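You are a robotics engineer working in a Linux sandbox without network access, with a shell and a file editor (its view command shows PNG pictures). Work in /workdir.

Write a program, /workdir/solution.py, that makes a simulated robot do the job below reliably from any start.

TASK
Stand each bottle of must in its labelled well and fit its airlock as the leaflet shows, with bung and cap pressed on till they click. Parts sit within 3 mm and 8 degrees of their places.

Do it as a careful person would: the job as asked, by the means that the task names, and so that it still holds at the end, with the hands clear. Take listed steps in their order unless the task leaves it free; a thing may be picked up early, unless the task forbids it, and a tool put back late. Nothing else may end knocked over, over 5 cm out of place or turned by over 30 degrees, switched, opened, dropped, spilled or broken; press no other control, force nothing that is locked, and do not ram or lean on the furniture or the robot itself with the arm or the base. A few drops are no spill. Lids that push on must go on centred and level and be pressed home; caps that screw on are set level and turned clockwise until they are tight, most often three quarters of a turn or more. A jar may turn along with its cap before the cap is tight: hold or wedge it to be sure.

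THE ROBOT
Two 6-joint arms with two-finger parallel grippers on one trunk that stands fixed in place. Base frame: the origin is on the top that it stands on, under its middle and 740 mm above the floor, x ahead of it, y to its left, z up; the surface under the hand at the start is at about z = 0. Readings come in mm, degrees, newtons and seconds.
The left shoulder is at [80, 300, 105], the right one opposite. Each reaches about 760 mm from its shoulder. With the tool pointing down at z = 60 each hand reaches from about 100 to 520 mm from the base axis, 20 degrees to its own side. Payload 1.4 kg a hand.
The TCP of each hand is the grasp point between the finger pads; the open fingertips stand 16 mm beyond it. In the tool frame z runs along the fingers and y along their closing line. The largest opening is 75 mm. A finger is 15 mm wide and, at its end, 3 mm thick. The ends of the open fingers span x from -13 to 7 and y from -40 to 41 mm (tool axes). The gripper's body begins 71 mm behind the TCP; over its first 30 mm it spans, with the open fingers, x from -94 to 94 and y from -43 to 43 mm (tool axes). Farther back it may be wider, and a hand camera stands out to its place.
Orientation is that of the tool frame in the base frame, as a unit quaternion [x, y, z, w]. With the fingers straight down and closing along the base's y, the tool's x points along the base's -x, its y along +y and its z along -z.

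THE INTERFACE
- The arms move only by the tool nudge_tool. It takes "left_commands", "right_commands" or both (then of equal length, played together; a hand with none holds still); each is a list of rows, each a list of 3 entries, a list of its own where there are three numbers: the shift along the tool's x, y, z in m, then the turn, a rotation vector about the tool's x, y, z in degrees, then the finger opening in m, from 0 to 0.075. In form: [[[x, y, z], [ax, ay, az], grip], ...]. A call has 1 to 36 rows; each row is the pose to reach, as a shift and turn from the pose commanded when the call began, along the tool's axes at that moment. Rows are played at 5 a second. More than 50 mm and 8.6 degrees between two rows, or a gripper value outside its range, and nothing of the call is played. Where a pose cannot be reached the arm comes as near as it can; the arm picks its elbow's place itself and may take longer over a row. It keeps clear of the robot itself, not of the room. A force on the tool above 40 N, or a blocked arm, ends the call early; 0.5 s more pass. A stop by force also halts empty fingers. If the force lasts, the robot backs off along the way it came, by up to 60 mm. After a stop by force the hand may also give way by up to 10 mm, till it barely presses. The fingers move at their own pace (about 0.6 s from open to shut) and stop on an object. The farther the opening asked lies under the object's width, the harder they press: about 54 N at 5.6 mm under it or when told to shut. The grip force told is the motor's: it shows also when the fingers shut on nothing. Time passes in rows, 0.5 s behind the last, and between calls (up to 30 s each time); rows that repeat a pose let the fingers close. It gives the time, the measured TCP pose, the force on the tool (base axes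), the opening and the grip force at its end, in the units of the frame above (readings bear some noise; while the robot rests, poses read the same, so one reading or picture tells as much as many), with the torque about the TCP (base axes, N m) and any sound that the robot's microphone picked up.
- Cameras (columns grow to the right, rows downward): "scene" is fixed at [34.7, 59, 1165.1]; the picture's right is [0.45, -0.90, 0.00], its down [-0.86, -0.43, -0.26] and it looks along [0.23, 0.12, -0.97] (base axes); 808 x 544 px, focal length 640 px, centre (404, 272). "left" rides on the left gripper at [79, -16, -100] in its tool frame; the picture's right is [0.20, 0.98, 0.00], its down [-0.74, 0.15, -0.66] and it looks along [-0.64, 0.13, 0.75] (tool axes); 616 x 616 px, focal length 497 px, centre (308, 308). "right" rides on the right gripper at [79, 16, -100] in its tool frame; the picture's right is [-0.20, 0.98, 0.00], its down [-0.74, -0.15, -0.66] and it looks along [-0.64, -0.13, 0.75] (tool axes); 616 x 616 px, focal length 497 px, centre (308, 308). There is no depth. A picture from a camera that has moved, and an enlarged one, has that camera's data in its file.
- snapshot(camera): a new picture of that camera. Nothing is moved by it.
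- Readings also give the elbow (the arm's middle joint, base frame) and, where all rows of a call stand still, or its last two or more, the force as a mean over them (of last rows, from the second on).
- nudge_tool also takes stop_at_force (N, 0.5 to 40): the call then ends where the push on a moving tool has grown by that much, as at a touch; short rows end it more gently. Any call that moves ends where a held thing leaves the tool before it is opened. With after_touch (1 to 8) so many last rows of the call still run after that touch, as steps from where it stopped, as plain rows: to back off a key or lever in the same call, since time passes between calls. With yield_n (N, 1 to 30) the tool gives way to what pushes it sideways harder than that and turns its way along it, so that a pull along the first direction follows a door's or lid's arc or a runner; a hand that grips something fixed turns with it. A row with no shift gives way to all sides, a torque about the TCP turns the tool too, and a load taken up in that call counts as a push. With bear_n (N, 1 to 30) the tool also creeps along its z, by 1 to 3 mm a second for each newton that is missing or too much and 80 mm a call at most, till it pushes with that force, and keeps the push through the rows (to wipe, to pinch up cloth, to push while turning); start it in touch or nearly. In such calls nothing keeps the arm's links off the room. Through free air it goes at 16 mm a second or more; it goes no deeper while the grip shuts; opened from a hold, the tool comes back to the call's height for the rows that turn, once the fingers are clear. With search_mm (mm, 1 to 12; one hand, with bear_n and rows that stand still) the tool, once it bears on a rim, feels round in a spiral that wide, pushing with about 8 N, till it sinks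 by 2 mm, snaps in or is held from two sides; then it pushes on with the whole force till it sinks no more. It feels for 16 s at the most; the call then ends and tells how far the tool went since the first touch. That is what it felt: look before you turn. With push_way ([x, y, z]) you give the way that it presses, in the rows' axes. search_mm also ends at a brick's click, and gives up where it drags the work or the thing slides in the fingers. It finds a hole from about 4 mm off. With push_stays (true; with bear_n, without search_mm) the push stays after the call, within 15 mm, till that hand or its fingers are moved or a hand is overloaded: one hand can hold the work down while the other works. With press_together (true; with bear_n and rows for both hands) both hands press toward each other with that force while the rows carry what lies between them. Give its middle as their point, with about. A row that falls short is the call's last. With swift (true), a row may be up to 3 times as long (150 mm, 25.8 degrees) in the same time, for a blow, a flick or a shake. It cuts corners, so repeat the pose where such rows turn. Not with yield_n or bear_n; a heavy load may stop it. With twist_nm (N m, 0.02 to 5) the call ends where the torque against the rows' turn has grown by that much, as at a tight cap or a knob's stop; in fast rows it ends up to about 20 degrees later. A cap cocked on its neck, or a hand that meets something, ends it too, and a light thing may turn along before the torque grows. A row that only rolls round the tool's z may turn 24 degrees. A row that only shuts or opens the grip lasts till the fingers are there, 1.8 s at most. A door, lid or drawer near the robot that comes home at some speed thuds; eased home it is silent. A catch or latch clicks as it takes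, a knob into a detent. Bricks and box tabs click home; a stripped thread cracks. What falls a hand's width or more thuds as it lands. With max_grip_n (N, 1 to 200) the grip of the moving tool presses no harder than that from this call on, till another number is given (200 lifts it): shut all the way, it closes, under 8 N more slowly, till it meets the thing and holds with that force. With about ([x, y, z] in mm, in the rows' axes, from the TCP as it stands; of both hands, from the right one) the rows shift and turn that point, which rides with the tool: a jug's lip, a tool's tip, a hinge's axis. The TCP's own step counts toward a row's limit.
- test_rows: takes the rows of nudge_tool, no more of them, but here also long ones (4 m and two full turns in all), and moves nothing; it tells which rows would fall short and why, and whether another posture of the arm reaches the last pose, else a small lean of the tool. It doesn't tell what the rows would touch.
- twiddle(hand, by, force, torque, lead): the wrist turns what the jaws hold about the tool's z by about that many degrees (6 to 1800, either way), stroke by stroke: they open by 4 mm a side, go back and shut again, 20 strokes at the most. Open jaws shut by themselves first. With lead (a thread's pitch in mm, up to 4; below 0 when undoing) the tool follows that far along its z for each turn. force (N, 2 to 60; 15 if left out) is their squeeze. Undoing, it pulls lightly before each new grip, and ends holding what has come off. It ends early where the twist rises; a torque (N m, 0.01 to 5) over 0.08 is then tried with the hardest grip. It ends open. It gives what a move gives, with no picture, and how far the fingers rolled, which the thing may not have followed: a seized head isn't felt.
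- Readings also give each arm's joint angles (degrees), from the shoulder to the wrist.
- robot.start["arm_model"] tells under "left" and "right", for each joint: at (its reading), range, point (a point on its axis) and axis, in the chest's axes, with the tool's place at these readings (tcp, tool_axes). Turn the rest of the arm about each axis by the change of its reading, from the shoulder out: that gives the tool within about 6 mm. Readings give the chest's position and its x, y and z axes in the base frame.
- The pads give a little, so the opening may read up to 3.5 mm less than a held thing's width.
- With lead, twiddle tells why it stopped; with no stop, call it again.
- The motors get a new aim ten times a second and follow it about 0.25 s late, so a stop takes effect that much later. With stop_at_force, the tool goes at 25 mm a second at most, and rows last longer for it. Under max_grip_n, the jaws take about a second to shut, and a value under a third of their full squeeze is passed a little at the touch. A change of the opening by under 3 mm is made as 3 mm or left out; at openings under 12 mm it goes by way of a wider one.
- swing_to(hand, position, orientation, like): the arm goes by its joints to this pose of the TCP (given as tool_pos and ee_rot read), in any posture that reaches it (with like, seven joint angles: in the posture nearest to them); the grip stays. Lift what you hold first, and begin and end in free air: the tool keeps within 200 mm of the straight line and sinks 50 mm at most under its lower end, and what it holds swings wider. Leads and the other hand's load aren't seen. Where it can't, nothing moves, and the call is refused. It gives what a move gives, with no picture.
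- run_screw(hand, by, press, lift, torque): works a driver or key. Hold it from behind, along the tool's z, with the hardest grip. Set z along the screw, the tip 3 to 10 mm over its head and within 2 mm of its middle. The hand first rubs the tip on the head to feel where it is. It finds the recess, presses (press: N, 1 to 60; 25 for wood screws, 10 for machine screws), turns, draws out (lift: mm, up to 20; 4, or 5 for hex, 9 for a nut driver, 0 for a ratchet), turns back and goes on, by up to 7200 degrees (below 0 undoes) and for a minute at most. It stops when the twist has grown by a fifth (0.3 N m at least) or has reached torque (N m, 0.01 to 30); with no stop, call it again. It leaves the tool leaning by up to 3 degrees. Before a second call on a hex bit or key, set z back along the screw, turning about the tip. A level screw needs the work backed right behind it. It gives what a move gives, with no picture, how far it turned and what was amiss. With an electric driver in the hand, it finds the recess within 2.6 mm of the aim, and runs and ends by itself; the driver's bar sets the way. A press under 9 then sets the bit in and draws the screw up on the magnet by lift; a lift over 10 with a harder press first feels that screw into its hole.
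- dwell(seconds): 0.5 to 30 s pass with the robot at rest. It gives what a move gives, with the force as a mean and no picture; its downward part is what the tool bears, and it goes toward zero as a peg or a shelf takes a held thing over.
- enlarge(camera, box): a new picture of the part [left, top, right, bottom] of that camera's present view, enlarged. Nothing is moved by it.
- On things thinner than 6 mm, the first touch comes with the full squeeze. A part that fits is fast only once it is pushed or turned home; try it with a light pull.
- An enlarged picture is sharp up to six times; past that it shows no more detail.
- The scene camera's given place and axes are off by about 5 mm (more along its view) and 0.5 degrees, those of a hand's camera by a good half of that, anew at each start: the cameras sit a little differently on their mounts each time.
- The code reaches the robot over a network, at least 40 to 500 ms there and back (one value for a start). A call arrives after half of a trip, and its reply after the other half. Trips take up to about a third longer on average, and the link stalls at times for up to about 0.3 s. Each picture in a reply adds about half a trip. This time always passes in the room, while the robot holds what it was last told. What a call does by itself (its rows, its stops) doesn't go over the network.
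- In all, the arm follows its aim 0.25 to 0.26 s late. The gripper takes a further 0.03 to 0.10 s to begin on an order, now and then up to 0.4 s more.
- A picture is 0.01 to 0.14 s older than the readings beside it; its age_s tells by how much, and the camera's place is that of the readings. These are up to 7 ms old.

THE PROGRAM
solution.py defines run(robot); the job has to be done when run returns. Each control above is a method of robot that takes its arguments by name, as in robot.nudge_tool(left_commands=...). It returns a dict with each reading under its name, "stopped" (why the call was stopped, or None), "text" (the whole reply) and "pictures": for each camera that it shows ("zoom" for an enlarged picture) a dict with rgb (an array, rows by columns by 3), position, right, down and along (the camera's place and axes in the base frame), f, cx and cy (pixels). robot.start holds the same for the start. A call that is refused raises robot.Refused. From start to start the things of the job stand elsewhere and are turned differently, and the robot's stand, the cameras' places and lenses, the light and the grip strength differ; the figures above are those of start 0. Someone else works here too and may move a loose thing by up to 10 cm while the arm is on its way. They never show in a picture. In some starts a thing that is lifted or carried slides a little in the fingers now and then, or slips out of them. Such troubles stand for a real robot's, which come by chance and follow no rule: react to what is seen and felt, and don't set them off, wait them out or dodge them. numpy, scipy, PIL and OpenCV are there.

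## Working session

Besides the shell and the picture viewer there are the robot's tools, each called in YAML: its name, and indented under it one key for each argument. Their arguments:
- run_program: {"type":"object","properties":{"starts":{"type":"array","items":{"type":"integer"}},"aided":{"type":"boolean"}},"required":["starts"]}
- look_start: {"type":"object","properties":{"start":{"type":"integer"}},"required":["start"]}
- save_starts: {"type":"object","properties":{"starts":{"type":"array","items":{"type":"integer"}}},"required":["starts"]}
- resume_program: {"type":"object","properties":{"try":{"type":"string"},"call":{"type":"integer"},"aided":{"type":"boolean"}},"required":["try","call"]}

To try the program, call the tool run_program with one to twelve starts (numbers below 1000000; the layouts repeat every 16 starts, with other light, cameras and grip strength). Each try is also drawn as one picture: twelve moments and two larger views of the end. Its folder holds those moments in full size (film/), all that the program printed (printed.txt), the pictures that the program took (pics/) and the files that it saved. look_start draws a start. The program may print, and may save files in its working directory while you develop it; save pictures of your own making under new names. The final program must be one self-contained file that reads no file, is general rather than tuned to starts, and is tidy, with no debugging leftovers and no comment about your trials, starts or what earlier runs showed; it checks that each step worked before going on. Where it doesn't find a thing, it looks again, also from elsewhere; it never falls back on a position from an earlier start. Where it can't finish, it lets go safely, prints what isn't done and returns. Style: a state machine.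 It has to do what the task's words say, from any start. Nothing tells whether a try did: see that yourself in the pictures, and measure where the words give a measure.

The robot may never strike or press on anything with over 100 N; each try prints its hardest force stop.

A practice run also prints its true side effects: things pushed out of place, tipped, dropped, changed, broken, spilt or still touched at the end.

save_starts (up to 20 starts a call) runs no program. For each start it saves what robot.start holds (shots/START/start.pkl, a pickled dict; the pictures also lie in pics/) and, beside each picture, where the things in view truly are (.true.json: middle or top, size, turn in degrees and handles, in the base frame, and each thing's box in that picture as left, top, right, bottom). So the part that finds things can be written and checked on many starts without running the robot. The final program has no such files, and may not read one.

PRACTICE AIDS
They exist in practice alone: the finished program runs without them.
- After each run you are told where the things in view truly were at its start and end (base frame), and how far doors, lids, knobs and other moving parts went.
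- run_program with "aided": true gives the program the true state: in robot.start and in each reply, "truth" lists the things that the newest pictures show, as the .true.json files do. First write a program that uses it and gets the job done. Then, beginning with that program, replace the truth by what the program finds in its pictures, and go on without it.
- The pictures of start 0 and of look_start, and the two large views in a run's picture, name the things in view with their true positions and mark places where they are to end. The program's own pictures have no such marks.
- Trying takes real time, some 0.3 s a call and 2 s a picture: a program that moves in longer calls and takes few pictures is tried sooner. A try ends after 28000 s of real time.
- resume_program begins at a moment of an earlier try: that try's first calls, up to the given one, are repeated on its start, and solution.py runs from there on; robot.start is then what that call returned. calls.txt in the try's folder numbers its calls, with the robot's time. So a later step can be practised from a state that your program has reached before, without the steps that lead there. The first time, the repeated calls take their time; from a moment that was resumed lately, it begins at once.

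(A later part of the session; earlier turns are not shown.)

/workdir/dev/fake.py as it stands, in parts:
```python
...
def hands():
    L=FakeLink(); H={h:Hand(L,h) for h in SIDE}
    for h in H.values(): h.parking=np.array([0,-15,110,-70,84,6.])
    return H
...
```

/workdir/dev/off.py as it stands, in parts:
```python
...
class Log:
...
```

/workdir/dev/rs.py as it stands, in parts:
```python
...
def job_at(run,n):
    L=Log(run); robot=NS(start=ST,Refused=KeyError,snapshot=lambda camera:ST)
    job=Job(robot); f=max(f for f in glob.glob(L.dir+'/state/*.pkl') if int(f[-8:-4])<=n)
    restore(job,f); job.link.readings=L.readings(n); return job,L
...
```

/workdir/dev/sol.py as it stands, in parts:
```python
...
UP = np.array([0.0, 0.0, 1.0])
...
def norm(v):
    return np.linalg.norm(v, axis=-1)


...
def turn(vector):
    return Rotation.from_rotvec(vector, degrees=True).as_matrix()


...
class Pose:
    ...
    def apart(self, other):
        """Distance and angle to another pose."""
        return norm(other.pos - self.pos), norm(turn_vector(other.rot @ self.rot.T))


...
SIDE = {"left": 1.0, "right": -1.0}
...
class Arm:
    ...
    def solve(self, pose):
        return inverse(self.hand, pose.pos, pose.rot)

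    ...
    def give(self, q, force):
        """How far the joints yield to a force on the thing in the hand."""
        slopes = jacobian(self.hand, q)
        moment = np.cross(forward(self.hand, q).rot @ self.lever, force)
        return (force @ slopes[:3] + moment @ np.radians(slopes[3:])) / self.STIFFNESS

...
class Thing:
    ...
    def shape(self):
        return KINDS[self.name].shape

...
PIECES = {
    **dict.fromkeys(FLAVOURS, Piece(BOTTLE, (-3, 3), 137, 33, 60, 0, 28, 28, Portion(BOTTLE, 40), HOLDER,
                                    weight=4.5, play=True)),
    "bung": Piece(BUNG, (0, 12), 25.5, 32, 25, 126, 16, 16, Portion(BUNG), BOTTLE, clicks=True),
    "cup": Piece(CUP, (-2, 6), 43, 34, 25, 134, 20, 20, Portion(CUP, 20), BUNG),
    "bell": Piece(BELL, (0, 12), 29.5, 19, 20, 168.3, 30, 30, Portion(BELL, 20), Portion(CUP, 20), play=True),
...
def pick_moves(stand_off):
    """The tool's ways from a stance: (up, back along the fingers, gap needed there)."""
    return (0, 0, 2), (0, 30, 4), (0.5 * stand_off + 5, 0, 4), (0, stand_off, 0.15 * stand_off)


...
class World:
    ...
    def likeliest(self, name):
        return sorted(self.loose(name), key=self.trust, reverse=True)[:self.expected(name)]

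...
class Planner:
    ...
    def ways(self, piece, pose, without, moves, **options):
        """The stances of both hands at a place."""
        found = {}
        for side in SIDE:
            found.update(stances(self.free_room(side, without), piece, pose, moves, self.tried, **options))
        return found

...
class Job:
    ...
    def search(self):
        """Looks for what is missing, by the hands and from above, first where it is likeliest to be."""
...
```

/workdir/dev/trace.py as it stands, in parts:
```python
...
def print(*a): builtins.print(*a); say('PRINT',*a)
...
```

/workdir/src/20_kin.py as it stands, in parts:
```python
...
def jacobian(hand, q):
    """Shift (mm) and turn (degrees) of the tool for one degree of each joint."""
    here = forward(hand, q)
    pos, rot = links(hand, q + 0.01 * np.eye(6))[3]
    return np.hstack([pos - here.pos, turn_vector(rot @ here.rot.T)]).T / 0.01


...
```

```bash
cd /workdir && export OMP_NUM_THREADS=1 OPENBLAS_NUM_THREADS=1; cat > dev/t70.py <<'E'
from off import *
import sys
L=Log(sys.argv[1])
for n in map(int,sys.argv[2:]):
    c,k,r=L.L[n]
    print(n,c,{a:(np.round(v[0][0],4).tolist(),np.round(v[0][1],1).tolist(),len(v)) if 'comm' in a else v for a,v in k.items()})
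    print('   ',r['text'][:700].replace('\n',' | '))
E
python3 dev/t70.py 050_start89 206 207 208 209
```

```text
206 nudge_tool {'right_commands': ([0.0, 0.0, 0.0], [0.0, 0.0, 0.0], 4)}
    time_s: 358.0 | left_tool_pos: [354.8, 278.3, 547.8] | left_ee_rot: [0.019, 0.604, -0.067, 0.794] | left_contact_force: [-0.7, -0.8, 1.3] | left_mean force: [-0.05, 0.02, 0.27] | left_moment: [0.0, 0.02, 0.0] | left_opening: 50.8 | left_grasp_force: 0.0 | left_joint angles: [-0.1, -29.9, 0.0, 84.3, 19.9, 83.6, 4.8] | left_elbow: [-52.0, 300.1, 334.0] | right_tool_pos: [171.5, 326.4, 159.8] | right_ee_rot: [0.633, -0.421, -0.494, -0.421] | right_contact_force: [0.5, -1.9, 0.0] | right_mean force: [-0.28, -2.12, 0.42] | right_moment: [-0.09, 0.02, 0.03] | right_opening: 32.0 | right_grasp_force: 53.0 | right_joint angles: [72.5, 37.9, 0.0, 82.2, -19.4, 57.0, -12.7] | right_elbow: [115.0, -126.0, 313.1] | right joints allow a turn 
207 nudge_tool {'right_commands': ([-0.0277, -0.0024, -0.0021], [0.6, -3.7, -2.3], 5)}
    time_s: 360.1 | left_tool_pos: [354.8, 278.3, 547.9] | left_ee_rot: [0.019, 0.604, -0.067, 0.794] | left_contact_force: [0.0, -0.5, -0.4] | left_mean force: [-0.17, -0.16, 0.3] | left_moment: [0.02, 0.0, -0.03] | left_opening: 50.8 | left_grasp_force: 0.1 | left_joint angles: [-0.1, -29.9, 0.0, 84.3, 19.9, 83.6, 4.8] | left_elbow: [-52.0, 300.1, 334.0] | right_tool_pos: [171.8, 326.4, 160.2] | right_ee_rot: [0.633, -0.42, -0.495, -0.422] | right_contact_force: [-0.1, -0.8, 0.2] | right_mean force: [-0.06, -0.93, -4.34] | right_moment: [0.03, 0.03, -0.02] | right_opening: 32.0 | right_grasp_force: 53.0 | right_joint angles: [72.4, 37.8, 0.0, 82.2, -19.4, 57.0, -12.7] | right_elbow: [115.0, -127.2, 314.0] | right joints allow a tu
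208 swing_to {'hand': 'right', 'position': [172.20108850351733, 332.2612099460598, 211.76768505039774], 'like': [72.4, 37.8, 0.0, 82.2, -19.4, 57.0, -12.7], 'orientation': [0.6140596866782405, -0.3710475375218081, -0.5115313141991684, -0.4728531914762713]}
    time_s: 360.9 | left_tool_pos: [354.7, 278.3, 547.9] | left_ee_rot: [0.019, 0.604, -0.067, 0.794] | left_contact_force: [-0.2, -0.1, -0.8] | left_moment: [0.02, -0.03, 0.02] | left_opening: 50.8 | left_grasp_force: 0.1 | left_joint angles: [-0.1, -29.9, 0.0, 84.3, 19.9, 83.6, 4.8] | left_elbow: [-52.0, 300.1, 334.0] | right_tool_pos: [172.5, 326.5, 161.4] | right_ee_rot: [0.633, -0.419, -0.494, -0.424] | right_contact_force: [0.0, 0.8, -3.2] | right_moment: [-0.02, -0.06, 0.01] | right_opening: 32.0 | right_grasp_force: 52.8 | right_joint angles: [72.4, 37.8, 0.0, 82.1, -19.4, 57.0, -12.9] | right_elbow: [115.0, -127.2, 314.0] | chest position: [0.2, -0.1, 104.9] | chest axes: [[1.0, 0.0, 0.0], [0.0, 1.0, 0.0], [0.0, 0.0, 1.0]
209 nudge_tool {'right_commands': ([-0.0011, -0.0009, -0.0002], [0.1, -0.1, -0.3], 4)}
    time_s: 362.8 | left_tool_pos: [354.7, 278.3, 547.9] | left_ee_rot: [0.019, 0.604, -0.067, 0.794] | left_contact_force: [-0.7, -0.2, 0.3] | left_mean force: [-0.26, -0.1, 0.21] | left_moment: [-0.01, 0.01, 0.02] | left_opening: 50.8 | left_grasp_force: 0.1 | left_joint angles: [-0.1, -29.9, 0.0, 84.3, 19.9, 83.6, 4.8] | left_elbow: [-52.0, 300.1, 334.0] | right_tool_pos: [172.3, 326.3, 160.4] | right_ee_rot: [0.632, -0.421, -0.494, -0.422] | right_contact_force: [-0.8, -1.7, -0.9] | right_mean force: [0.36, 0.5, -3.96] | right_moment: [-0.02, -0.01, -0.02] | right_opening: 32.0 | right_grasp_force: 52.9 | right_joint angles: [72.4, 37.8, 0.0, 82.2, -19.4, 57.0, -12.7] | right_elbow: [115.0, -127.2, 314.0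] | right joints allow a 
```

```bash
cd /workdir && grep -l "blocked" runs/0[3-5]*/dev.txt | head -30; grep -h "blocked" runs/0[3-4]*/dev.txt | cut -c1-170 | head -30; cat dev/devlog.py
```

```text
runs/038_start57/dev.txt
runs/042_start66/dev.txt
runs/046_start66/dev.txt
runs/047_start66/dev.txt
runs/048_start82/dev.txt
runs/049_start85/dev.txt
runs/050_start89/dev.txt
[177]    text: stopped in row 10 (right hand): the arm was blocked; the commanded pose is now the measured one ['stops so far: 1', 'stopped in row 10 (right hand): the ar
[177] PRINT Setback in fetch: the right arm was stopped: stopped in row 10 (right hand): the arm was blocked; the commanded pose is now the measured one
[8]    text: stopped in row 25 (right hand): the arm was blocked; the commanded pose is now the measured one ['stopped in row 25 (right hand): the arm was blocked; the co
[24]    text: stopped in row 25 (right hand): the arm was blocked; the commanded pose is now the measured one ['stopped in row 25 (right hand): the arm was blocked; the c
[179]    text: stopped in row 36 (right hand): the arm was blocked; the commanded pose is now the measured one ['stopped in row 36 (right hand): the arm was blocked; the 
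[424]    text: stopped in row 32 (right hand): the arm was blocked; the commanded pose is now the measured one ['stopped in row 32 (right hand): the arm was blocked; the 
[656]    text: stopped in row 4 (right hand): the arm was blocked; the commanded pose is now the measured one ['stopped in row 4 (right hand): the arm was blocked; the co
[39]    text: stopped in row 34 (right hand): the arm was blocked; the commanded pose is now the measured one ['stopped in row 34 (right hand): the arm was blocked; the c
[10]    text: stopped in row 30 (right hand): the arm was blocked; the commanded pose is now the measured one ['stopped in row 30 (right hand): the arm was blocked; the c
[158]    text: stopped in row 33 (right hand): the arm was blocked; the commanded pose is now the measured one ['stopped in row 33 (right hand): the arm was blocked; the 
[9]    text: stopped in row 28 (right hand): the arm was blocked; the commanded pose is now the measured one ['stopped in row 28 (right hand): the arm was blocked; the co
[13]    text: stopped in row 12 (right hand): the arm was blocked; the commanded pose is now the measured one ['stopped in row 12 (right hand): the arm was blocked; the c
[27]    text: stopped in row 14 (right hand): the arm was blocked; the commanded pose is now the measured one ['stopped in row 14 (right hand): the arm was blocked; the c
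[149]    text: stopped in row 3 (right hand): the arm was blocked; the commanded pose is now the measured one ['stopped in row 3 (right hand): the arm was blocked; the co
[330]    text: stopped in row 32 (right hand): the arm was blocked; the commanded pose is now the measured one ['stopped in row 32 (right hand): the arm was blocked; the 
[491]    text: stopped in row 32 (right hand): the arm was blocked; the commanded pose is now the measured one ['stopped in row 32 (right hand): the arm was blocked; the 
[21]    text: stopped in row 24 (right hand): the arm was blocked; the commanded pose is now the measured one ['stopped in row 24 (right hand): the arm was blocked; the c
# ---- development logging ----
import sys, pickle, builtins, time as _time
sys.path.insert(0,'/workdir/dev')
np.set_printoptions(precision=2,suppress=True,linewidth=170)
_LOG=[]; _out=open('dev.txt','w'); _N=[0]
def say(*a): builtins.print('[%d]'%_N[0],*a,file=_out,flush=True)
_call=Link.call
def _logged(self,control,**k):
    _N[0]+=1
    try: r=_call(self,control,**k)
    except Exception as e: say('EXC',control,repr(e)); raise
    d=dict(r)
    if 'pictures' in d: d['pictures']={c:{**p,'rgb':cv2.imencode('.png',p['rgb'])[1] if KEEP_PICS else None} for c,p in d['pictures'].items()}
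    _LOG.append((_N[0],control,k,d))
    if 'left_tool_pos' in r:
        extra=[l for l in r['text'].split('\n') if not l.startswith(('left_','right_','chest','time_s','stops so far','left joints','right joints','head pan'))]
        if extra or r['stopped']: say('   text:',r['stopped'],extra)
    return r
KEEP_PICS=False
Link.call=_logged
def save_log(robot):
    pickle.dump((robot.start,_LOG),open('log.pkl','wb'))
def truth(link,name=None):
    for n,c,k,r in _LOG[::-1]:
        if 'truth' in r: return [t for t in r['truth'] if name is None or name in t['name']]
    return [t for t in link.robot.start.get('truth',[]) if name is None or name in t['name']]
```

```bash
cd /workdir && export OMP_NUM_THREADS=1 OPENBLAS_NUM_THREADS=1; cat dev/t50.py; cat > dev/t71.py <<'E'
from off import *
import sys,glob,re
def rp(r,h): return Pose(np.array(r[h+'_tool_pos']),Rotation.from_quat(r[h+'_ee_rot']).as_matrix())
big=[]
for d in sorted(glob.glob('runs/04[2-9]_*')+glob.glob('runs/05*')):
    try: L=Log(d[5:])
    except Exception as e: continue
    if d[5:8] in('047',): continue
    aim={h:rp(L.start,h) for h in SIDE}
    for n in sorted(L.L):
        c,k,r=L.L[n]
        if c=='swing_to': aim[k['hand']]=Pose(np.array(k['position']),Rotation.from_quat(k['orientation']).as_matrix())
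        if c!='nudge_tool': continue
        for h in SIDE:
            rows=k.get(h+'_commands')
            if not rows: continue
            a=aim[h]@Pose(np.array(rows[-1][0])*1000,turn(rows[-1][1])); aim[h]=a
            dist,ang=a.apart(rp(r,h))
            if r['stopped']:
                if 'blocked' in r['stopped']: print('B',d[5:],n,h,re.search(r'row (\d+)',r['stopped'])[1],len(rows),'%.0f %.1f'%(dist,ang),r[h+'_contact_force'],'last step %.1f'%(1000*norm(np.array(rows[-1][0])-rows[-2][0])))
                aim[h]=rp(r,h)
            else: big.append((round(dist),round(ang,1),d[5:],n,len(rows)))
big.sort(reverse=True)
print(big[:25]); print(np.histogram([b[0] for b in big],[0,10,20,30,35,40,45,50,55,60,100,1000])[0])
E
python3 dev/t71.py 2>&1 | awk 'NR<24 || !/^B 050_start89/' | cut -c1-1500
```

```text
from off import *
import sys
L=Log(sys.argv[1]); h=sys.argv[2]
for n in map(int,sys.argv[3:]):
    c,k,r=L.L[n]
    if c!='nudge_tool': continue
    print(n,c,{a:b for a,b in k.items() if 'commands' not in a},r['stopped'],r[h+'_tool_pos'],r[h+'_contact_force'],r[h+'_opening'],r.get('heard'))
    p0=rd(L.readings(n-1),h)
    for row in k.get(h+'_commands',[]):
        p=p0@Pose(np.array(row[0])*1000,turn(row[1]))
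        print('   ',p.pos.round(),p.axis.round(2))
B 042_start66 8 right 25 25 3 0.2 [-0.5, 0.1, -2.0] last step 18.6
B 042_start66 24 right 25 25 3 1.1 [-0.3, -0.3, 0.6] last step 8.0
B 042_start66 179 right 36 36 9 0.8 [-0.6, -0.1, 0.1] last step 0.0
B 042_start66 424 right 32 32 8 0.6 [0.0, -0.1, 0.6] last step 11.3
B 042_start66 656 right 4 4 6 0.5 [-0.7, 0.4, 0.1] last step 9.4
B 046_start66 39 right 34 34 1 0.4 [-0.1, -0.3, -0.6] last step 5.2
B 048_start82 9 right 28 28 5 0.6 [-0.1, 0.5, -0.7] last step 6.7
B 048_start82 13 right 12 12 5 0.9 [0.2, 0.1, -0.6] last step 3.5
B 048_start82 27 right 14 14 0 0.4 [0.7, 1.6, 0.4] last step 7.8
B 048_start82 149 right 3 3 1 0.3 [0.1, 1.1, 0.0] last step 7.6
B 048_start82 330 right 32 32 1 0.4 [0.6, -0.6, -0.1] last step 6.4
B 048_start82 491 right 32 32 1 0.2 [0.0, 0.6, 0.0] last step 8.2
B 049_start85 21 right 24 24 4 0.5 [0.0, 1.5, -0.9] last step 10.2
B 050_start89 207 right 5 5 52 8.4 [-0.1, -0.8, 0.2] last step 0.0
B 050_start89 209 right 4 4 53 8.9 [-0.8, -1.7, -0.9] last step 0.0
B 050_start89 211 right 4 4 53 8.9 [-1.0, -2.1, 0.3] last step 0.0
B 050_start89 213 right 4 4 53 8.7 [-0.4, -2.2, 0.4] last step 0.0
B 050_start89 215 right 4 4 53 8.8 [0.0, -1.2, 0.4] last step 0.0
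B 050_start89 217 right 4 4 53 8.9 [-0.3, -0.9, 0.5] last step 0.0
B 050_start89 219 right 4 4 54 8.8 [0.1, -0.8, 0.5] last step 0.0
B 050_start89 221 right 4 4 53 8.8 [-0.7, -1.2, -0.5] last step 0.0
B 050_start89 223 right 4 4 53 8.7 [-0.4, 0.1, -0.8] last step 0.0
B 050_start89 225 right 4 4 53 8.8 [-0.7, -0.5, 0.2] last step 0.0
[(76, np.float64(13.5), '049_start86', 580, 13), (76, np.float64(13.5), '049_start86', 579, 2), (76, np.float64(13.4), '049_start86', 577, 5), (75, np.float64(13.4), '049_start86', 581, 15), (65, np.float64(12.5), '049_start78', 457, 5), (65, np.float64(12.5), '048_start83', 449, 15), (65, np.float64(12.5), '048_start83', 448, 13), (65, np.float64(12.4), '049_start78', 462, 17), (65, np.float64(12.4), '049_start78', 461, 15), (65, np.float64(12.4), '049_start78', 460, 13), (65, np.float64(12.4), '049_start78', 459, 2), (65, np.float64(12.4), '048_start83', 447, 2), (65, np.float64(12.4), '048_start83', 445, 5), (65, np.float64(12.3), '048_start83', 450, 17), (65, np.float64(12.2), '049_start86', 1192, 17), (65, np.float64(12.1), '049_start86', 1191, 15), (65, np.float64(12.1), '049_start86', 1190, 13), (65, np.float64(12.0), '049_start86', 1189, 2), (65, np.float64(12.0), '049_start86', 1187, 5), (64, np.float64(12.2), '049_start78', 463, 19), (64, np.float64(12.0), '049_start86', 1193, 19), (64, np.float64(12.0), '048_start83', 451, 19), (59, np.float64(12.0), '049_start85', 534, 17), (59, np.float64(12.0), '049_start85', 533, 15), (59, np.float64(12.0), '049_start85', 532, 13)]
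[11370   864  1130   336   214    98    37     2    18    22     0]
```

```bash
cd /workdir && export OMP_NUM_THREADS=1 OPENBLAS_NUM_THREADS=1; for d in runs/*_start{9,25,41,57,73,89,105,121}; do [ -f $d/dev.txt ] && { echo $d; grep -E "MOVE (grape|plum|quince)|PRINT" $d/dev.txt | head -6 | cut -c1-170; }; done; grep -hE "MOVE (grape|plum|quince)" runs/0[345]*/dev.txt | awk '{print $(NF-9),$(NF-8),$(NF-7)}' | head -0; grep -hE "MOVE (grape|plum|quince)" runs/0[345]*/dev.txt | grep -oE "tilt -?[0-9]+" | sort | uniq -c
```

```text
runs/008_start25
runs/010_start25
runs/038_start57
[109]   MOVE quince [457.  64.  71.] left tilt 35 cost 0.0+0.1 -> quince [330. 164.  10.]
[163]   MOVE grape [179. 316.  71.] right tilt 91 cost 1.2+8.0 -> grape [300.  72.  10.]
[177] PRINT Setback in fetch: the right arm was stopped: stopped in row 10 (right hand): the arm was blocked; the commanded pose is now the measured one
[196] PRINT Setback in insert: the right hand does not get where it is sent
[217] PRINT Setback in insert: the right hand does not get where it is sent
[238] PRINT Setback in insert: the right hand does not get where it is sent
runs/041_start73
[96]   MOVE quince [459.  64.  71.] left tilt 35 cost 0.0+0.1 -> quince [332. 170.  10.]
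[139]   MOVE grape [180. 319.  71.] left tilt 21 cost 12.3+0.8 -> grape [302.  78.  10.]
[200]   MOVE plum [430. 438.  71.] left tilt 35 cost 0.0+0.1 -> plum [273. -13.  10.]
[856] PRINT All three airlocks are fitted.
runs/050_start89
[110]   MOVE quince [459.  63.  71.] left tilt 35 cost 0.0+0.1 -> quince [330. 170.  10.]
[126] PRINT Setback in fetch: the left arm was stopped: stopped in row 6 (left hand): the held thing left the tool; the commanded pose is now the measured one
[139]   MOVE quince [463.  62.  71.] left tilt 35 cost 3.5+0.1 -> quince [330. 170.  10.]
[188]   MOVE grape [183. 319.  71.] right tilt 77 cost 0.9+6.0 -> grape [301.  78.  10.]
[208] PRINT Setback in fetch: the right arm was stopped: stopped in row 5 (right hand): the arm was blocked; the commanded pose is now the measured one
[210] PRINT Setback in lift_clear: the right arm was stopped: stopped in row 4 (right hand): the arm was blocked; the commanded pose is now the measured one
runs/030_start121
runs/032_start121
      1 tilt 21
     18 tilt 28
     86 tilt 35
     16 tilt 42
      1 tilt 49
      7 tilt 56
      3 tilt 63
      1 tilt 70
      3 tilt 77
      1 tilt 91
```

```bash
cd /workdir && export OMP_NUM_THREADS=1 OPENBLAS_NUM_THREADS=1; for f in runs/0[345]*/dev.txt; do awk -v f=$f '/MOVE/{ if(p) p=0; if ($0 ~ /MOVE (grape|plum|quince)/ && $0 ~ /tilt (49|56|63|70|77|84|91)/) {p=1; print f,$0} } p&&/PRINT|INSPECT/{print "      ",substr($0,1,150)}' $f; done | cut -c1-170 | awk '!/lift_clear: the right/' ; sed -n 170,240p runs/038_start57/dev.txt | head -0; awk -F'[][]' '$2>=175 && $2<=200' runs/038_start57/dev.txt | cut -c1-200
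```

```text
runs/034_start59/dev.txt [123]   MOVE grape [575. 339.  71.] left tilt 56 cost 0.0+4.0 -> grape [316.  -7.  10.]
       [175]   INSPECT grape [-0.54 -0.42  0.57] [ 0.08 -0.86] ang 0.5 True
runs/038_start56/dev.txt [117]   MOVE plum [378. 229.  71.] right tilt 77 cost 2.0+9.4 -> plum [161. -95.  10.]
       [134] PRINT Setback in carry: no free way for the right arm
       [175]   INSPECT plum [1.33 0.34 1.32] [-0.47  0.21] ang 0.8 True
runs/038_start57/dev.txt [163]   MOVE grape [179. 316.  71.] right tilt 91 cost 1.2+8.0 -> grape [300.  72.  10.]
       [177] PRINT Setback in fetch: the right arm was stopped: stopped in row 10 (right hand): the arm was blocked; the commanded pose is now the measured o
       [196] PRINT Setback in insert: the right hand does not get where it is sent
       [217] PRINT Setback in insert: the right hand does not get where it is sent
       [238] PRINT Setback in insert: the right hand does not get where it is sent
runs/038_start63/dev.txt [182]   MOVE grape [424. 807.  71.] left tilt 63 cost 0.0+0.0 -> None [330.  60.   0.]
runs/041_start69/dev.txt [101]   MOVE plum [213. 282.  71.] right tilt 70 cost 2.1+6.0 -> plum [169. -21.  10.]
       [147]   INSPECT plum [ 1.02 -0.1   0.32] [0.95 0.26] ang 0.1 True
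runs/041_start72/dev.txt [118]   MOVE plum [377. 231.  71.] right tilt 56 cost 0.2+4.8 -> plum [161. -94.  10.]
       [167]   INSPECT plum [ 0.92 -0.22  0.78] [ 0.07 -0.43] ang 0.9 True
runs/041_start79/dev.txt [185]   MOVE grape [423. 807.  71.] left tilt 63 cost 0.0+0.0 -> None [270. -80.   0.]
runs/042_start68/dev.txt [271]   MOVE plum [235. 216.  71.] right tilt 49 cost 0.0+2.0 -> plum [326.  63.  10.]
       [330]   INSPECT plum [-1.33  0.5   0.58] [-1.61 -0.22] ang 0.3 True
runs/042_start70/dev.txt [164]   MOVE quince [202. 299.  71.] right tilt 56 cost 0.1+4.0 -> quince [356.  91.  10.]
       [215]   INSPECT quince [0.69 1.53 0.95] [-0.28  0.08] ang 0.4 True
runs/048_start76/dev.txt [165]   MOVE quince [506. 124.  71.] right tilt 56 cost 0.4+4.0 -> quince [ 304. -119.   10.]
       [219]   INSPECT quince [ 0.55 -0.52  0.41] [ 0.16 -0.82] ang 0.2 True
runs/049_start76/dev.txt [143]   MOVE quince [507. 123.  71.] right tilt 56 cost 0.6+4.0 -> quince [ 305. -120.   10.]
       [209]   INSPECT quince [ 0.94 -0.6   0.47] [ 0.5  -0.95] ang 0.2 True
runs/049_start85/dev.txt [89]   MOVE plum [211. 291.  71.] right tilt 77 cost 2.3+6.2 -> plum [161. -21.  10.]
       [141]   INSPECT plum [-0.26 -0.01 -0.12] [-0.23 -0.14] ang 0.1 True
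runs/049_start86/dev.txt [197]   MOVE quince [204. 297.  71.] right tilt 56 cost 0.1+4.0 -> quince [357.  91.  10.]
       [259]   INSPECT quince [1.19 1.95 1.02] [0.13 0.39] ang 0.5 True
runs/050_start88/dev.txt [160]   MOVE plum [381. 226.  71.] right tilt 56 cost 0.3+4.8 -> plum [162. -95.  10.]
       [215]   INSPECT plum [ 0.26  1.04 -0.25] [0.49 1.1 ] ang 1.1 True
runs/050_start89/dev.txt [188]   MOVE grape [183. 319.  71.] right tilt 77 cost 0.9+6.0 -> grape [301.  78.  10.]
       [208] PRINT Setback in fetch: the right arm was stopped: stopped in row 5 (right hand): the arm was blocked; the commanded pose is now the measured on
       [254] PRINT Not done: the plum must lacks: place in its well, bung, cup, bell, cap; the grape must lacks: place in its well, bung, cup, bell, cap; the
runs/050_start95/dev.txt [196]   MOVE grape [427. 812.  71.] left tilt 63 cost 0.0+0.0 -> None [330.  60.   0.]
[176]   shut 31.9 53.4 lever [-3.19 -0.    2.44]
[177]    text: stopped in row 10 (right hand): the arm was blocked; the commanded pose is now the measured one ['stops so far: 1', 'stopped in row 10 (right hand): the arm was blocked; the commanded p
[177] PRINT Setback in fetch: the right arm was stopped: stopped in row 10 (right hand): the arm was blocked; the commanded pose is now the measured one
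[177] STATE lift_clear t=317
[178]    text: None ['stops so far: 1']
[188]   map +  - grape(178,316) missing ['grape']
[188] STATE carry t=319
[189]    text: None ['stops so far: 1']
[190]    text: None ['stops so far: 1']
[191]    text: None ['stops so far: 1']
[192]     fit BOTTLE s0.73 v0.72 at [299.8  69.4 160.5] lean [-0.  3.] moved 8.6 1.8
[192]     fit HOLDER s1.00 v0.32 at [300.2  75.8  37.4] lean [0.9 0.2] moved 3.7 0.9
[192]     fit HOLDER s1.00 v0.28 at [300.3  75.7  37.3] lean [0.9 0.2] moved 0.1 0.0
[192]   measure [-11.52  -3.04  44.83] opening 31.7
[192] STATE insert t=337
[193]    text: None ['stops so far: 1']
[194]    text: None ['stops so far: 1']
[195]    text: None ['stops so far: 1']
[196]    text: None ['stops so far: 1']
[196]     trim [-2.1 -6.2 -7.2]
[196] PRINT Setback in insert: the right hand does not get where it is sent
[196] STATE lift_clear t=345
[197]    text: None ['stops so far: 1']
[198]    text: None ['stops so far: 1']
[199]    text: None ['stops so far: 1']
[200]    text: None ['stops so far: 1']
```

```bash
cd /workdir && export OMP_NUM_THREADS=1 OPENBLAS_NUM_THREADS=1; cat dev/t57.py | head -20; cat > dev/t72.py <<'E'
from t57 import *
import sys
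for run,n,name in [('050_start89',178,'grape'),('049_start85',79,'plum'),('049_start86',187,'quince'),('050_start95',186,'grape'),('050_start88',150,'plum')]:
    import glob
    ns=[int(f[-8:-4]) for f in glob.glob('runs/%s/state/*.pkl'%run)]; n=max(k for k in ns if k<=n+9)
    job,L=job_at(run,n); W=job.world; P=job.planner
    t=W.likeliest(name)[0]
    found={}
    for so,cr in ((80,False),(45,False),(45,True)):
        picks=P.ways(PIECES[name],t.pose,t,pick_moves(so),cramped=cr)
        out=[]
        for k,s in sorted(picks.items()):
            arm=job.hands[s.hand].arm; q=arm.solve(s.tool)
            sag=norm(jacobian(s.hand,q)[:3]@arm.give(q,4.5*UP))
            out.append('%s%d:%.0f/%.0f'%(k[0][0],k[1],s.cost,sag))
        print(run,n,so,cr,' '.join(out))
E
python3 dev/t72.py; cat src/20_kin.py
```

```text
from t53 import *
import time
def look(job,L,n):
    job.link.readings=L.readings(n); job.scene.link=Replay(L,n); return job.look(job.scene)
def show(W): print('  ',' '.join('%s%s(%d,%d,%d)%.2f'%(t.name,'*'*t.stray+('~%.0f/%.0f'%(angle_between(t.pose.axis,UP),heading(t.pose.axis)) if t.lying else ''),*t.middle,t.quality) for t in [W.holder]+W.others if t),W.missing())
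if __name__=='__main__':
    for d in ([0,0,0],[10,40,0],[-60,-70,0]):
        job,L=job_at('042_start66',614); W=job.world; W.holder.pose=W.holder.pose.shifted(d); W.fallen.add('bell')
        v=look(job,L,615); t0=time.time(); W.review(v); print(d,[(t.name,round(t.quality,2)) for t in v.found],time.time()-t0); show(W)
        if not any(d):
            for t in W.loose('bell'): print({k:round(s.cost,1) for k,s in job.planner.picks(t).items()}); m=job.planner.choose(['grape'],3); print(m and (m.pick.hand,m.pick.tilt,m.cost,m.flavour))
    job,_=job_at('042_start66',70); L=Log('046_start66'); W=job.world; W.fallen={'bung','cap','bell','cup'}
    W.others=[t for t in W.others if not(t.name=='cap' and t.middle[1]>-360 and t.middle[1]<-300 and 0)]
    n=[n for n,(c,k,r) in L.L.items() if c=='snapshot' and k['camera']=='scene'][-1]
    v=look(job,L,n); t0=time.time(); W.review(v); print(time.time()-t0); show(W)
050_start89 178 80 False r56:11/45 r63:2/46 r70:1/49 r77:1/50 r84:1/51 r91:1/51
050_start89 178 45 False l14:22/6 l21:6/10 l28:9/12 r56:6/43 r63:1/46 r70:1/49 r77:1/50 r84:1/51 r91:1/51 r98:4/50
050_start89 178 45 True l14:22/6 l21:6/10 l28:9/12 r56:3/45 r63:1/46 r70:1/49 r77:1/53 r84:1/54 r91:1/54 r98:3/54
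049_start85 82 80 False l21:23/10 l28:24/12 r70:9/41 r77:2/42 r84:4/38
049_start85 82 45 False l7:23/4 l14:5/7 l21:3/10 l28:2/12 l35:5/14 l42:25/14 r70:3/41 r77:2/42 r84:2/41 r91:3/41 r98:6/37
049_start85 82 45 True l7:23/4 l14:5/7 l21:3/10 l28:2/12 l35:5/14 l42:25/14 r70:3/41 r77:2/42 r84:2/41 r91:3/41 r98:6/37
049_start86 192 80 False l21:25/10 l28:30/13 r49:28/42 r56:0/47 r63:0/50 r70:0/53 r77:0/55 r84:0/57 r91:0/57
049_start86 192 45 False l7:23/4 l14:5/7 l21:3/10 l28:3/13 l35:7/14 r49:3/42 r56:0/47 r63:0/50 r70:0/53 r77:0/55 r84:0/57 r91:0/57 r98:3/57
049_start86 192 45 True l7:23/4 l14:5/7 l21:3/10 l28:3/13 l35:7/14 r49:3/42 r56:0/47 r63:0/50 r70:0/53 r77:0/56 r84:0/57 r91:0/57 r98:3/57
050_start95 186 80 False l56:2/48 l63:0/52 l70:0/55 l77:0/57 l84:0/57 l91:0/57
050_start95 186 45 False l56:1/48 l63:0/52 l70:0/55 l77:0/56 l84:0/57 l91:0/57 l98:3/57
050_start95 186 45 True l56:1/48 l63:0/52 l70:0/55 l77:0/57 l84:0/57 l91:0/57 l98:3/59
050_start88 150 80 False l-49:10/22 l-42:6/20 l-35:5/20 l-28:7/19 l-21:9/18 l14:22/11 l21:1/14 l28:0/19 l35:0/23 l42:0/27 l49:0/32 l56:0/36 l63:0/38 l70:0/41 l77:0/43 l84:3/40 l91:26/33 r49:24/42 r56:0/46 r63:0/50 r70:0/53 r77:1/50 r84:2/42 r91:5/42
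050_start88 150 45 False l-49:10/22 l-42:7/20 l-35:4/18 l-28:4/17 l-21:5/17 l-14:7/16 l-7:26/14 l7:23/9 l14:2/11 l21:0/14 l28:0/19 l35:0/23 l42:0/27 l49:0/32 l56:0/36 l63:0/39 l70:0/42 l77:0/44 l84:3/29 l91:6/27 r49:3/42 r56:0/46 r63:0/50 r70:0/53 r77:0/55 r84:2/46 r91:2/42 r98:3/53
050_start88 150 45 True l-56:12/21 l-49:9/21 l-42:4/20 l-35:4/18 l-28:4/17 l-21:5/17 l-14:7/16 l-7:26/14 l7:23/9 l14:2/11 l21:0/14 l28:0/19 l35:0/23 l42:0/27 l49:0/32 l56:0/36 l63:0/39 l70:0/42 l77:0/44 l84:3/29 l91:6/27 r49:3/42 r56:0/46 r63:0/50 r70:0/53 r77:0/55 r84:2/46 r91:2/42 r98:3/53
# ---------------------------------------------------------------------------------------------
# The robot's kinematics and shape
# ---------------------------------------------------------------------------------------------

SIDE = {"left": 1.0, "right": -1.0}
OTHER = {"left": "right", "right": "left"}
LIMITS = np.array([[-148, 173], [-88, 118], [2, 175], [-88, 88], [2, 178], [-118, 118]], float)
SHOULDER_OUT, UPPER_ARM, WRIST = 20.0, 264.0, 74.1
FOREARM = np.array([-60.0, 0.0, 245.0])
HAND = np.array([44.0, 0.0, 166.2])
FINGERTIP = np.array([7.0, 0.0, 16.0])
WIDE_OPEN = 75.0
TAUGHT = np.array([0.0, 25.0, 75.0, 80.0, 90.0, 0.0])


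def arm_root(hand):
    return np.array([60.0, 300.0 * SIDE[hand], 105.0])


def links(hand, q):
    """Origins and axes of upper arm, forearm, wrist and tool, for joint angles of shape (..., 6)."""
    q, side = np.asarray(q, float), SIDE[hand]
    trunk = about(2, -side * q[..., 0])
    upper = trunk @ about(1, q[..., 1])
    fore = upper @ about(1, q[..., 2])
    wrist = fore @ about(1, q[..., 3])
    tool = wrist @ about(0, -side * (q[..., 4] - 90.0)) @ about(2, -side * q[..., 5])
    shoulder = arm_root(hand) + SHOULDER_OUT * trunk[..., 0]
    elbow = shoulder + UPPER_ARM * upper[..., 2]
    pivot = elbow + fore @ FOREARM
    tcp = pivot + WRIST * wrist[..., 2] + tool @ HAND
    return (shoulder, upper), (elbow, fore), (pivot, wrist), (tcp, tool)


def forward(hand, q):
    return Pose(*links(hand, q)[3])


def drift(hand, zero):
    """How far joints that lie zero beyond their readings would put the tool off in the posture in which
    its place was taught. The readings make up for this much."""
    return forward(hand, TAUGHT + zero).pos - forward(hand, TAUGHT).pos


def correction(hand, q, zero, bend=0.0):
    """What takes the tool from where it is read to where it is, at the readings q."""
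    return forward(hand, q + zero + bend).shifted(-drift(hand, zero)) @ forward(hand, q).inverse()


def inverse(hand, pos, rot):
    """Joint angles for tool poses of any leading shape; NaN where the arm is too short."""
    side = SIDE[hand]
    reach = pos - rot @ HAND - arm_root(hand)
    yaw = np.degrees(np.arctan2(reach[..., 1], reach[..., 0]))
    flat = about(2, -yaw) @ rot
    pitch = np.degrees(np.arctan2(flat[..., 0, 2], flat[..., 2, 2])) % 360.0
    rest = about(1, -pitch) @ flat
    out = norm(reach[..., :2]) - SHOULDER_OUT - WRIST * np.sin(np.radians(pitch))
    high = reach[..., 2] - WRIST * np.cos(np.radians(pitch))
    fore = norm(FOREARM)
    cosine = (out ** 2 + high ** 2 - UPPER_ARM ** 2 - fore ** 2) / (2 * UPPER_ARM * fore)
    bend = np.arccos(np.where(abs(cosine) <= 1, cosine, np.nan))
    shoulder = np.degrees(np.arctan2(out, high)
                          - np.arctan2(fore * np.sin(bend), UPPER_ARM + fore * np.cos(bend)))
    elbow = np.degrees(bend + np.arctan2(-FOREARM[0], FOREARM[2]))
    return np.stack([-side * yaw, shoulder, elbow, pitch - shoulder - elbow,
                     90.0 - side * np.degrees(np.arctan2(-rest[..., 1, 2], rest[..., 2, 2])),
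                     -side * np.degrees(np.arctan2(-rest[..., 0, 1], rest[..., 0, 0]))], -1)


def joint_room(q):
    """Degrees left to the nearest joint limit; a nearly straight elbow counts as a limit."""
    room = np.minimum(q - LIMITS[:, 0], LIMITS[:, 1] - q).min(-1)
    return np.nan_to_num(np.minimum(room, (q[..., 2] - 26.0) / 2), nan=-99.0)


def wrist_offset(hand, q):
    """How far ahead of the arm's first axis its wrist lies; the arm is hard to steer near zero."""
    pivot, wrist = links(hand, q)[2]
    ahead = about(2, -SIDE[hand] * q[..., 0])[..., 0]
    return ((pivot + WRIST * wrist[..., 2] - arm_root(hand)) * ahead).sum(-1)


def jacobian(hand, q):
    """Shift (mm) and turn (degrees) of the tool for one degree of each joint."""
    here = forward(hand, q)
    pos, rot = links(hand, q + 0.01 * np.eye(6))[3]
    return np.hstack([pos - here.pos, turn_vector(rot @ here.rot.T)]).T / 0.01


def beads(start, end, count):
    """A row of balls (x, y, z, radius) from one ball to another."""
    return np.linspace(np.array(start, float), np.array(end, float), count)


def hand_balls(hand, opening):
    """Balls that cover gripper and camera, in tool axes; the fingers' come first."""
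    balls = []
    for sign in (1, -1):
        y = opening / 2
        finger = np.vstack([beads([-1, y + 1.5, 11, 5], [-1, y + 4, -8, 8], 4),
                            beads([-6, y + 8, -20, 11], [-10, y + 22, -54, 19], 3),
                            beads([-17, y + 4, -6, 7], [-48, y + 13, -38, 14], 4),
                            beads([-42, y + 24, -60, 19], [-84, y + 22, -63, 20], 2)])
        balls.append(finger * [1, sign, 1, 1])
    balls += [beads([x, -36, -80, 20], [x, 36, -80, 20], 4) for x in (-10, -44, -78)]
    side = -16 * SIDE[hand]
    balls += [beads([-44, 0, -110, 33], [-44, 0, -166, 35], 3), [[-80, 0, -102, 22]],
              beads([5, side / 4, -112, 9], [58, side, -108, 9], 4), [[83, side, -105, 20]]]
    return np.vstack(balls)


FINGER_BALLS = 26
ARM_BALLS = (beads([0, 0, 60, 40], [0, 0, 264, 48], 6),
             np.vstack([[[-35, 0, 15, 50], [-72, -26, 0, 36], [-72, 26, 0, 36]],
                        beads([-60, 0, 55, 40], [-60, 0, 245, 42], 6)]),
             np.array([[-38, 0, 74, 38], [-78, 0, 74, 38], [0, 0, 35, 40]], float))


def body_balls(hand, q, tool_balls):
    """Centres (..., n, 3) and radii (n) of the balls of a hand, followed by those of its arm."""
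    frames = links(hand, q)
    groups = list(zip((frames[3],) + frames[:3], (tool_balls,) + ARM_BALLS))
    centres = [origin[..., None, :] + balls[:, :3] @ np.swapaxes(axes, -1, -2)
               for (origin, axes), balls in groups]
    return np.concatenate(centres, -2), np.concatenate([balls[:, 3] for _, balls in groups])
```

```bash
cd /workdir && export OMP_NUM_THREADS=1 OPENBLAS_NUM_THREADS=1; grep -E "PRINT|MOVE|STATE" runs/050_start94/dev.txt | cut -c1-160 | sed -n 5,32p; ls runs/050_start94/ runs/050_start94/map | head -60 | tr '\n' ' '
```

```text
[84] STATE choose t=175
[94]   MOVE grape [137.  92.  71.] right tilt 35 cost 0.0+0.1 -> grape [ 314. -203.   10.]
[94] STATE fetch t=175
[109] STATE carry t=218
[112] STATE insert t=233
[123] STATE centre t=250
[134] STATE release t=268
[137] STATE verify t=273
[139] STATE choose t=280
[149]   MOVE plum [ 157. -209.   71.] left tilt 42 cost 0.0+1.5 -> plum [ 314. -107.   10.]
[149] STATE fetch t=280
[166] STATE carry t=326
[169] STATE insert t=339
[180] STATE centre t=356
[196] STATE release t=382
[199] STATE verify t=387
[201] STATE choose t=393
[211]   MOVE quince [441.  -3.  71.] right tilt 35 cost 0.0+0.1 -> quince [ 313. -299.   10.]
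[211] STATE fetch t=393
[231] STATE carry t=441
[233] PRINT Setback in carry: the right arm was stopped: stopped in row 8 (right hand): the held thing left the tool; the commanded pose is now the measured one
[233] STATE back_off t=446
[236] STATE choose t=454
[246] STATE search t=454
[338] STATE choose t=664
[348] STATE search t=664
[428] STATE choose t=829
[438]   MOVE None
runs/050_start94/: calls.txt dev.txt film film.png fit log.pkl map pics printed.txt solution.py state views.pkl  runs/050_start94/map: 0022.jpg 0032.jpg 0094.jpg 0149.jpg 0211.jpg 0246.jpg 0250.jpg 0255.jpg 0267.jpg 0272.jpg 0278.jpg 0284.jpg 0289.jpg 0301.jpg 0306.jpg 0311.jpg 0316.jpg 0320.jpg 0332.jpg 0337.jpg 0348.jpg 0352.jpg 0357.jpg 0370.jpg 0375.jpg 0379.jpg 0384.jpg 0388.jpg 0400.jpg 0405.jpg 0409.jpg 0414.jpg 0427.jpg 0438.jpg 0443.jpg 0448.jpg 0460.jpg 0465.jpg 0470.jpg 0474.jpg 0479.jpg 0491.jpg 0496.jpg 0501.jpg 0506.jpg 
```

```bash
cd /workdir && python3 -c "
import cv2,numpy as np
ims=[cv2.imread('runs/050_start94/map/%04d.jpg'%n) for n in (246,250,255,267,272,278)]
print([i.shape for i in ims])
ims=[cv2.resize(i,(int(i.shape[1]*600/i.shape[0]),600)) for i in ims]
rows=[np.hstack(ims[:3]),np.hstack(ims[3:])]
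w=max(r.shape[1] for r in rows)
cv2.imwrite('/tmp/a.png',np.vstack([np.pad(r,((0,0),(0,w-r.shape[1]),(0,0))) for r in rows]))"
```

```text
[(1293, 1730, 3), (689, 862, 3), (689, 862, 3), (1293, 1730, 3), (689, 862, 3), (689, 862, 3)]
```

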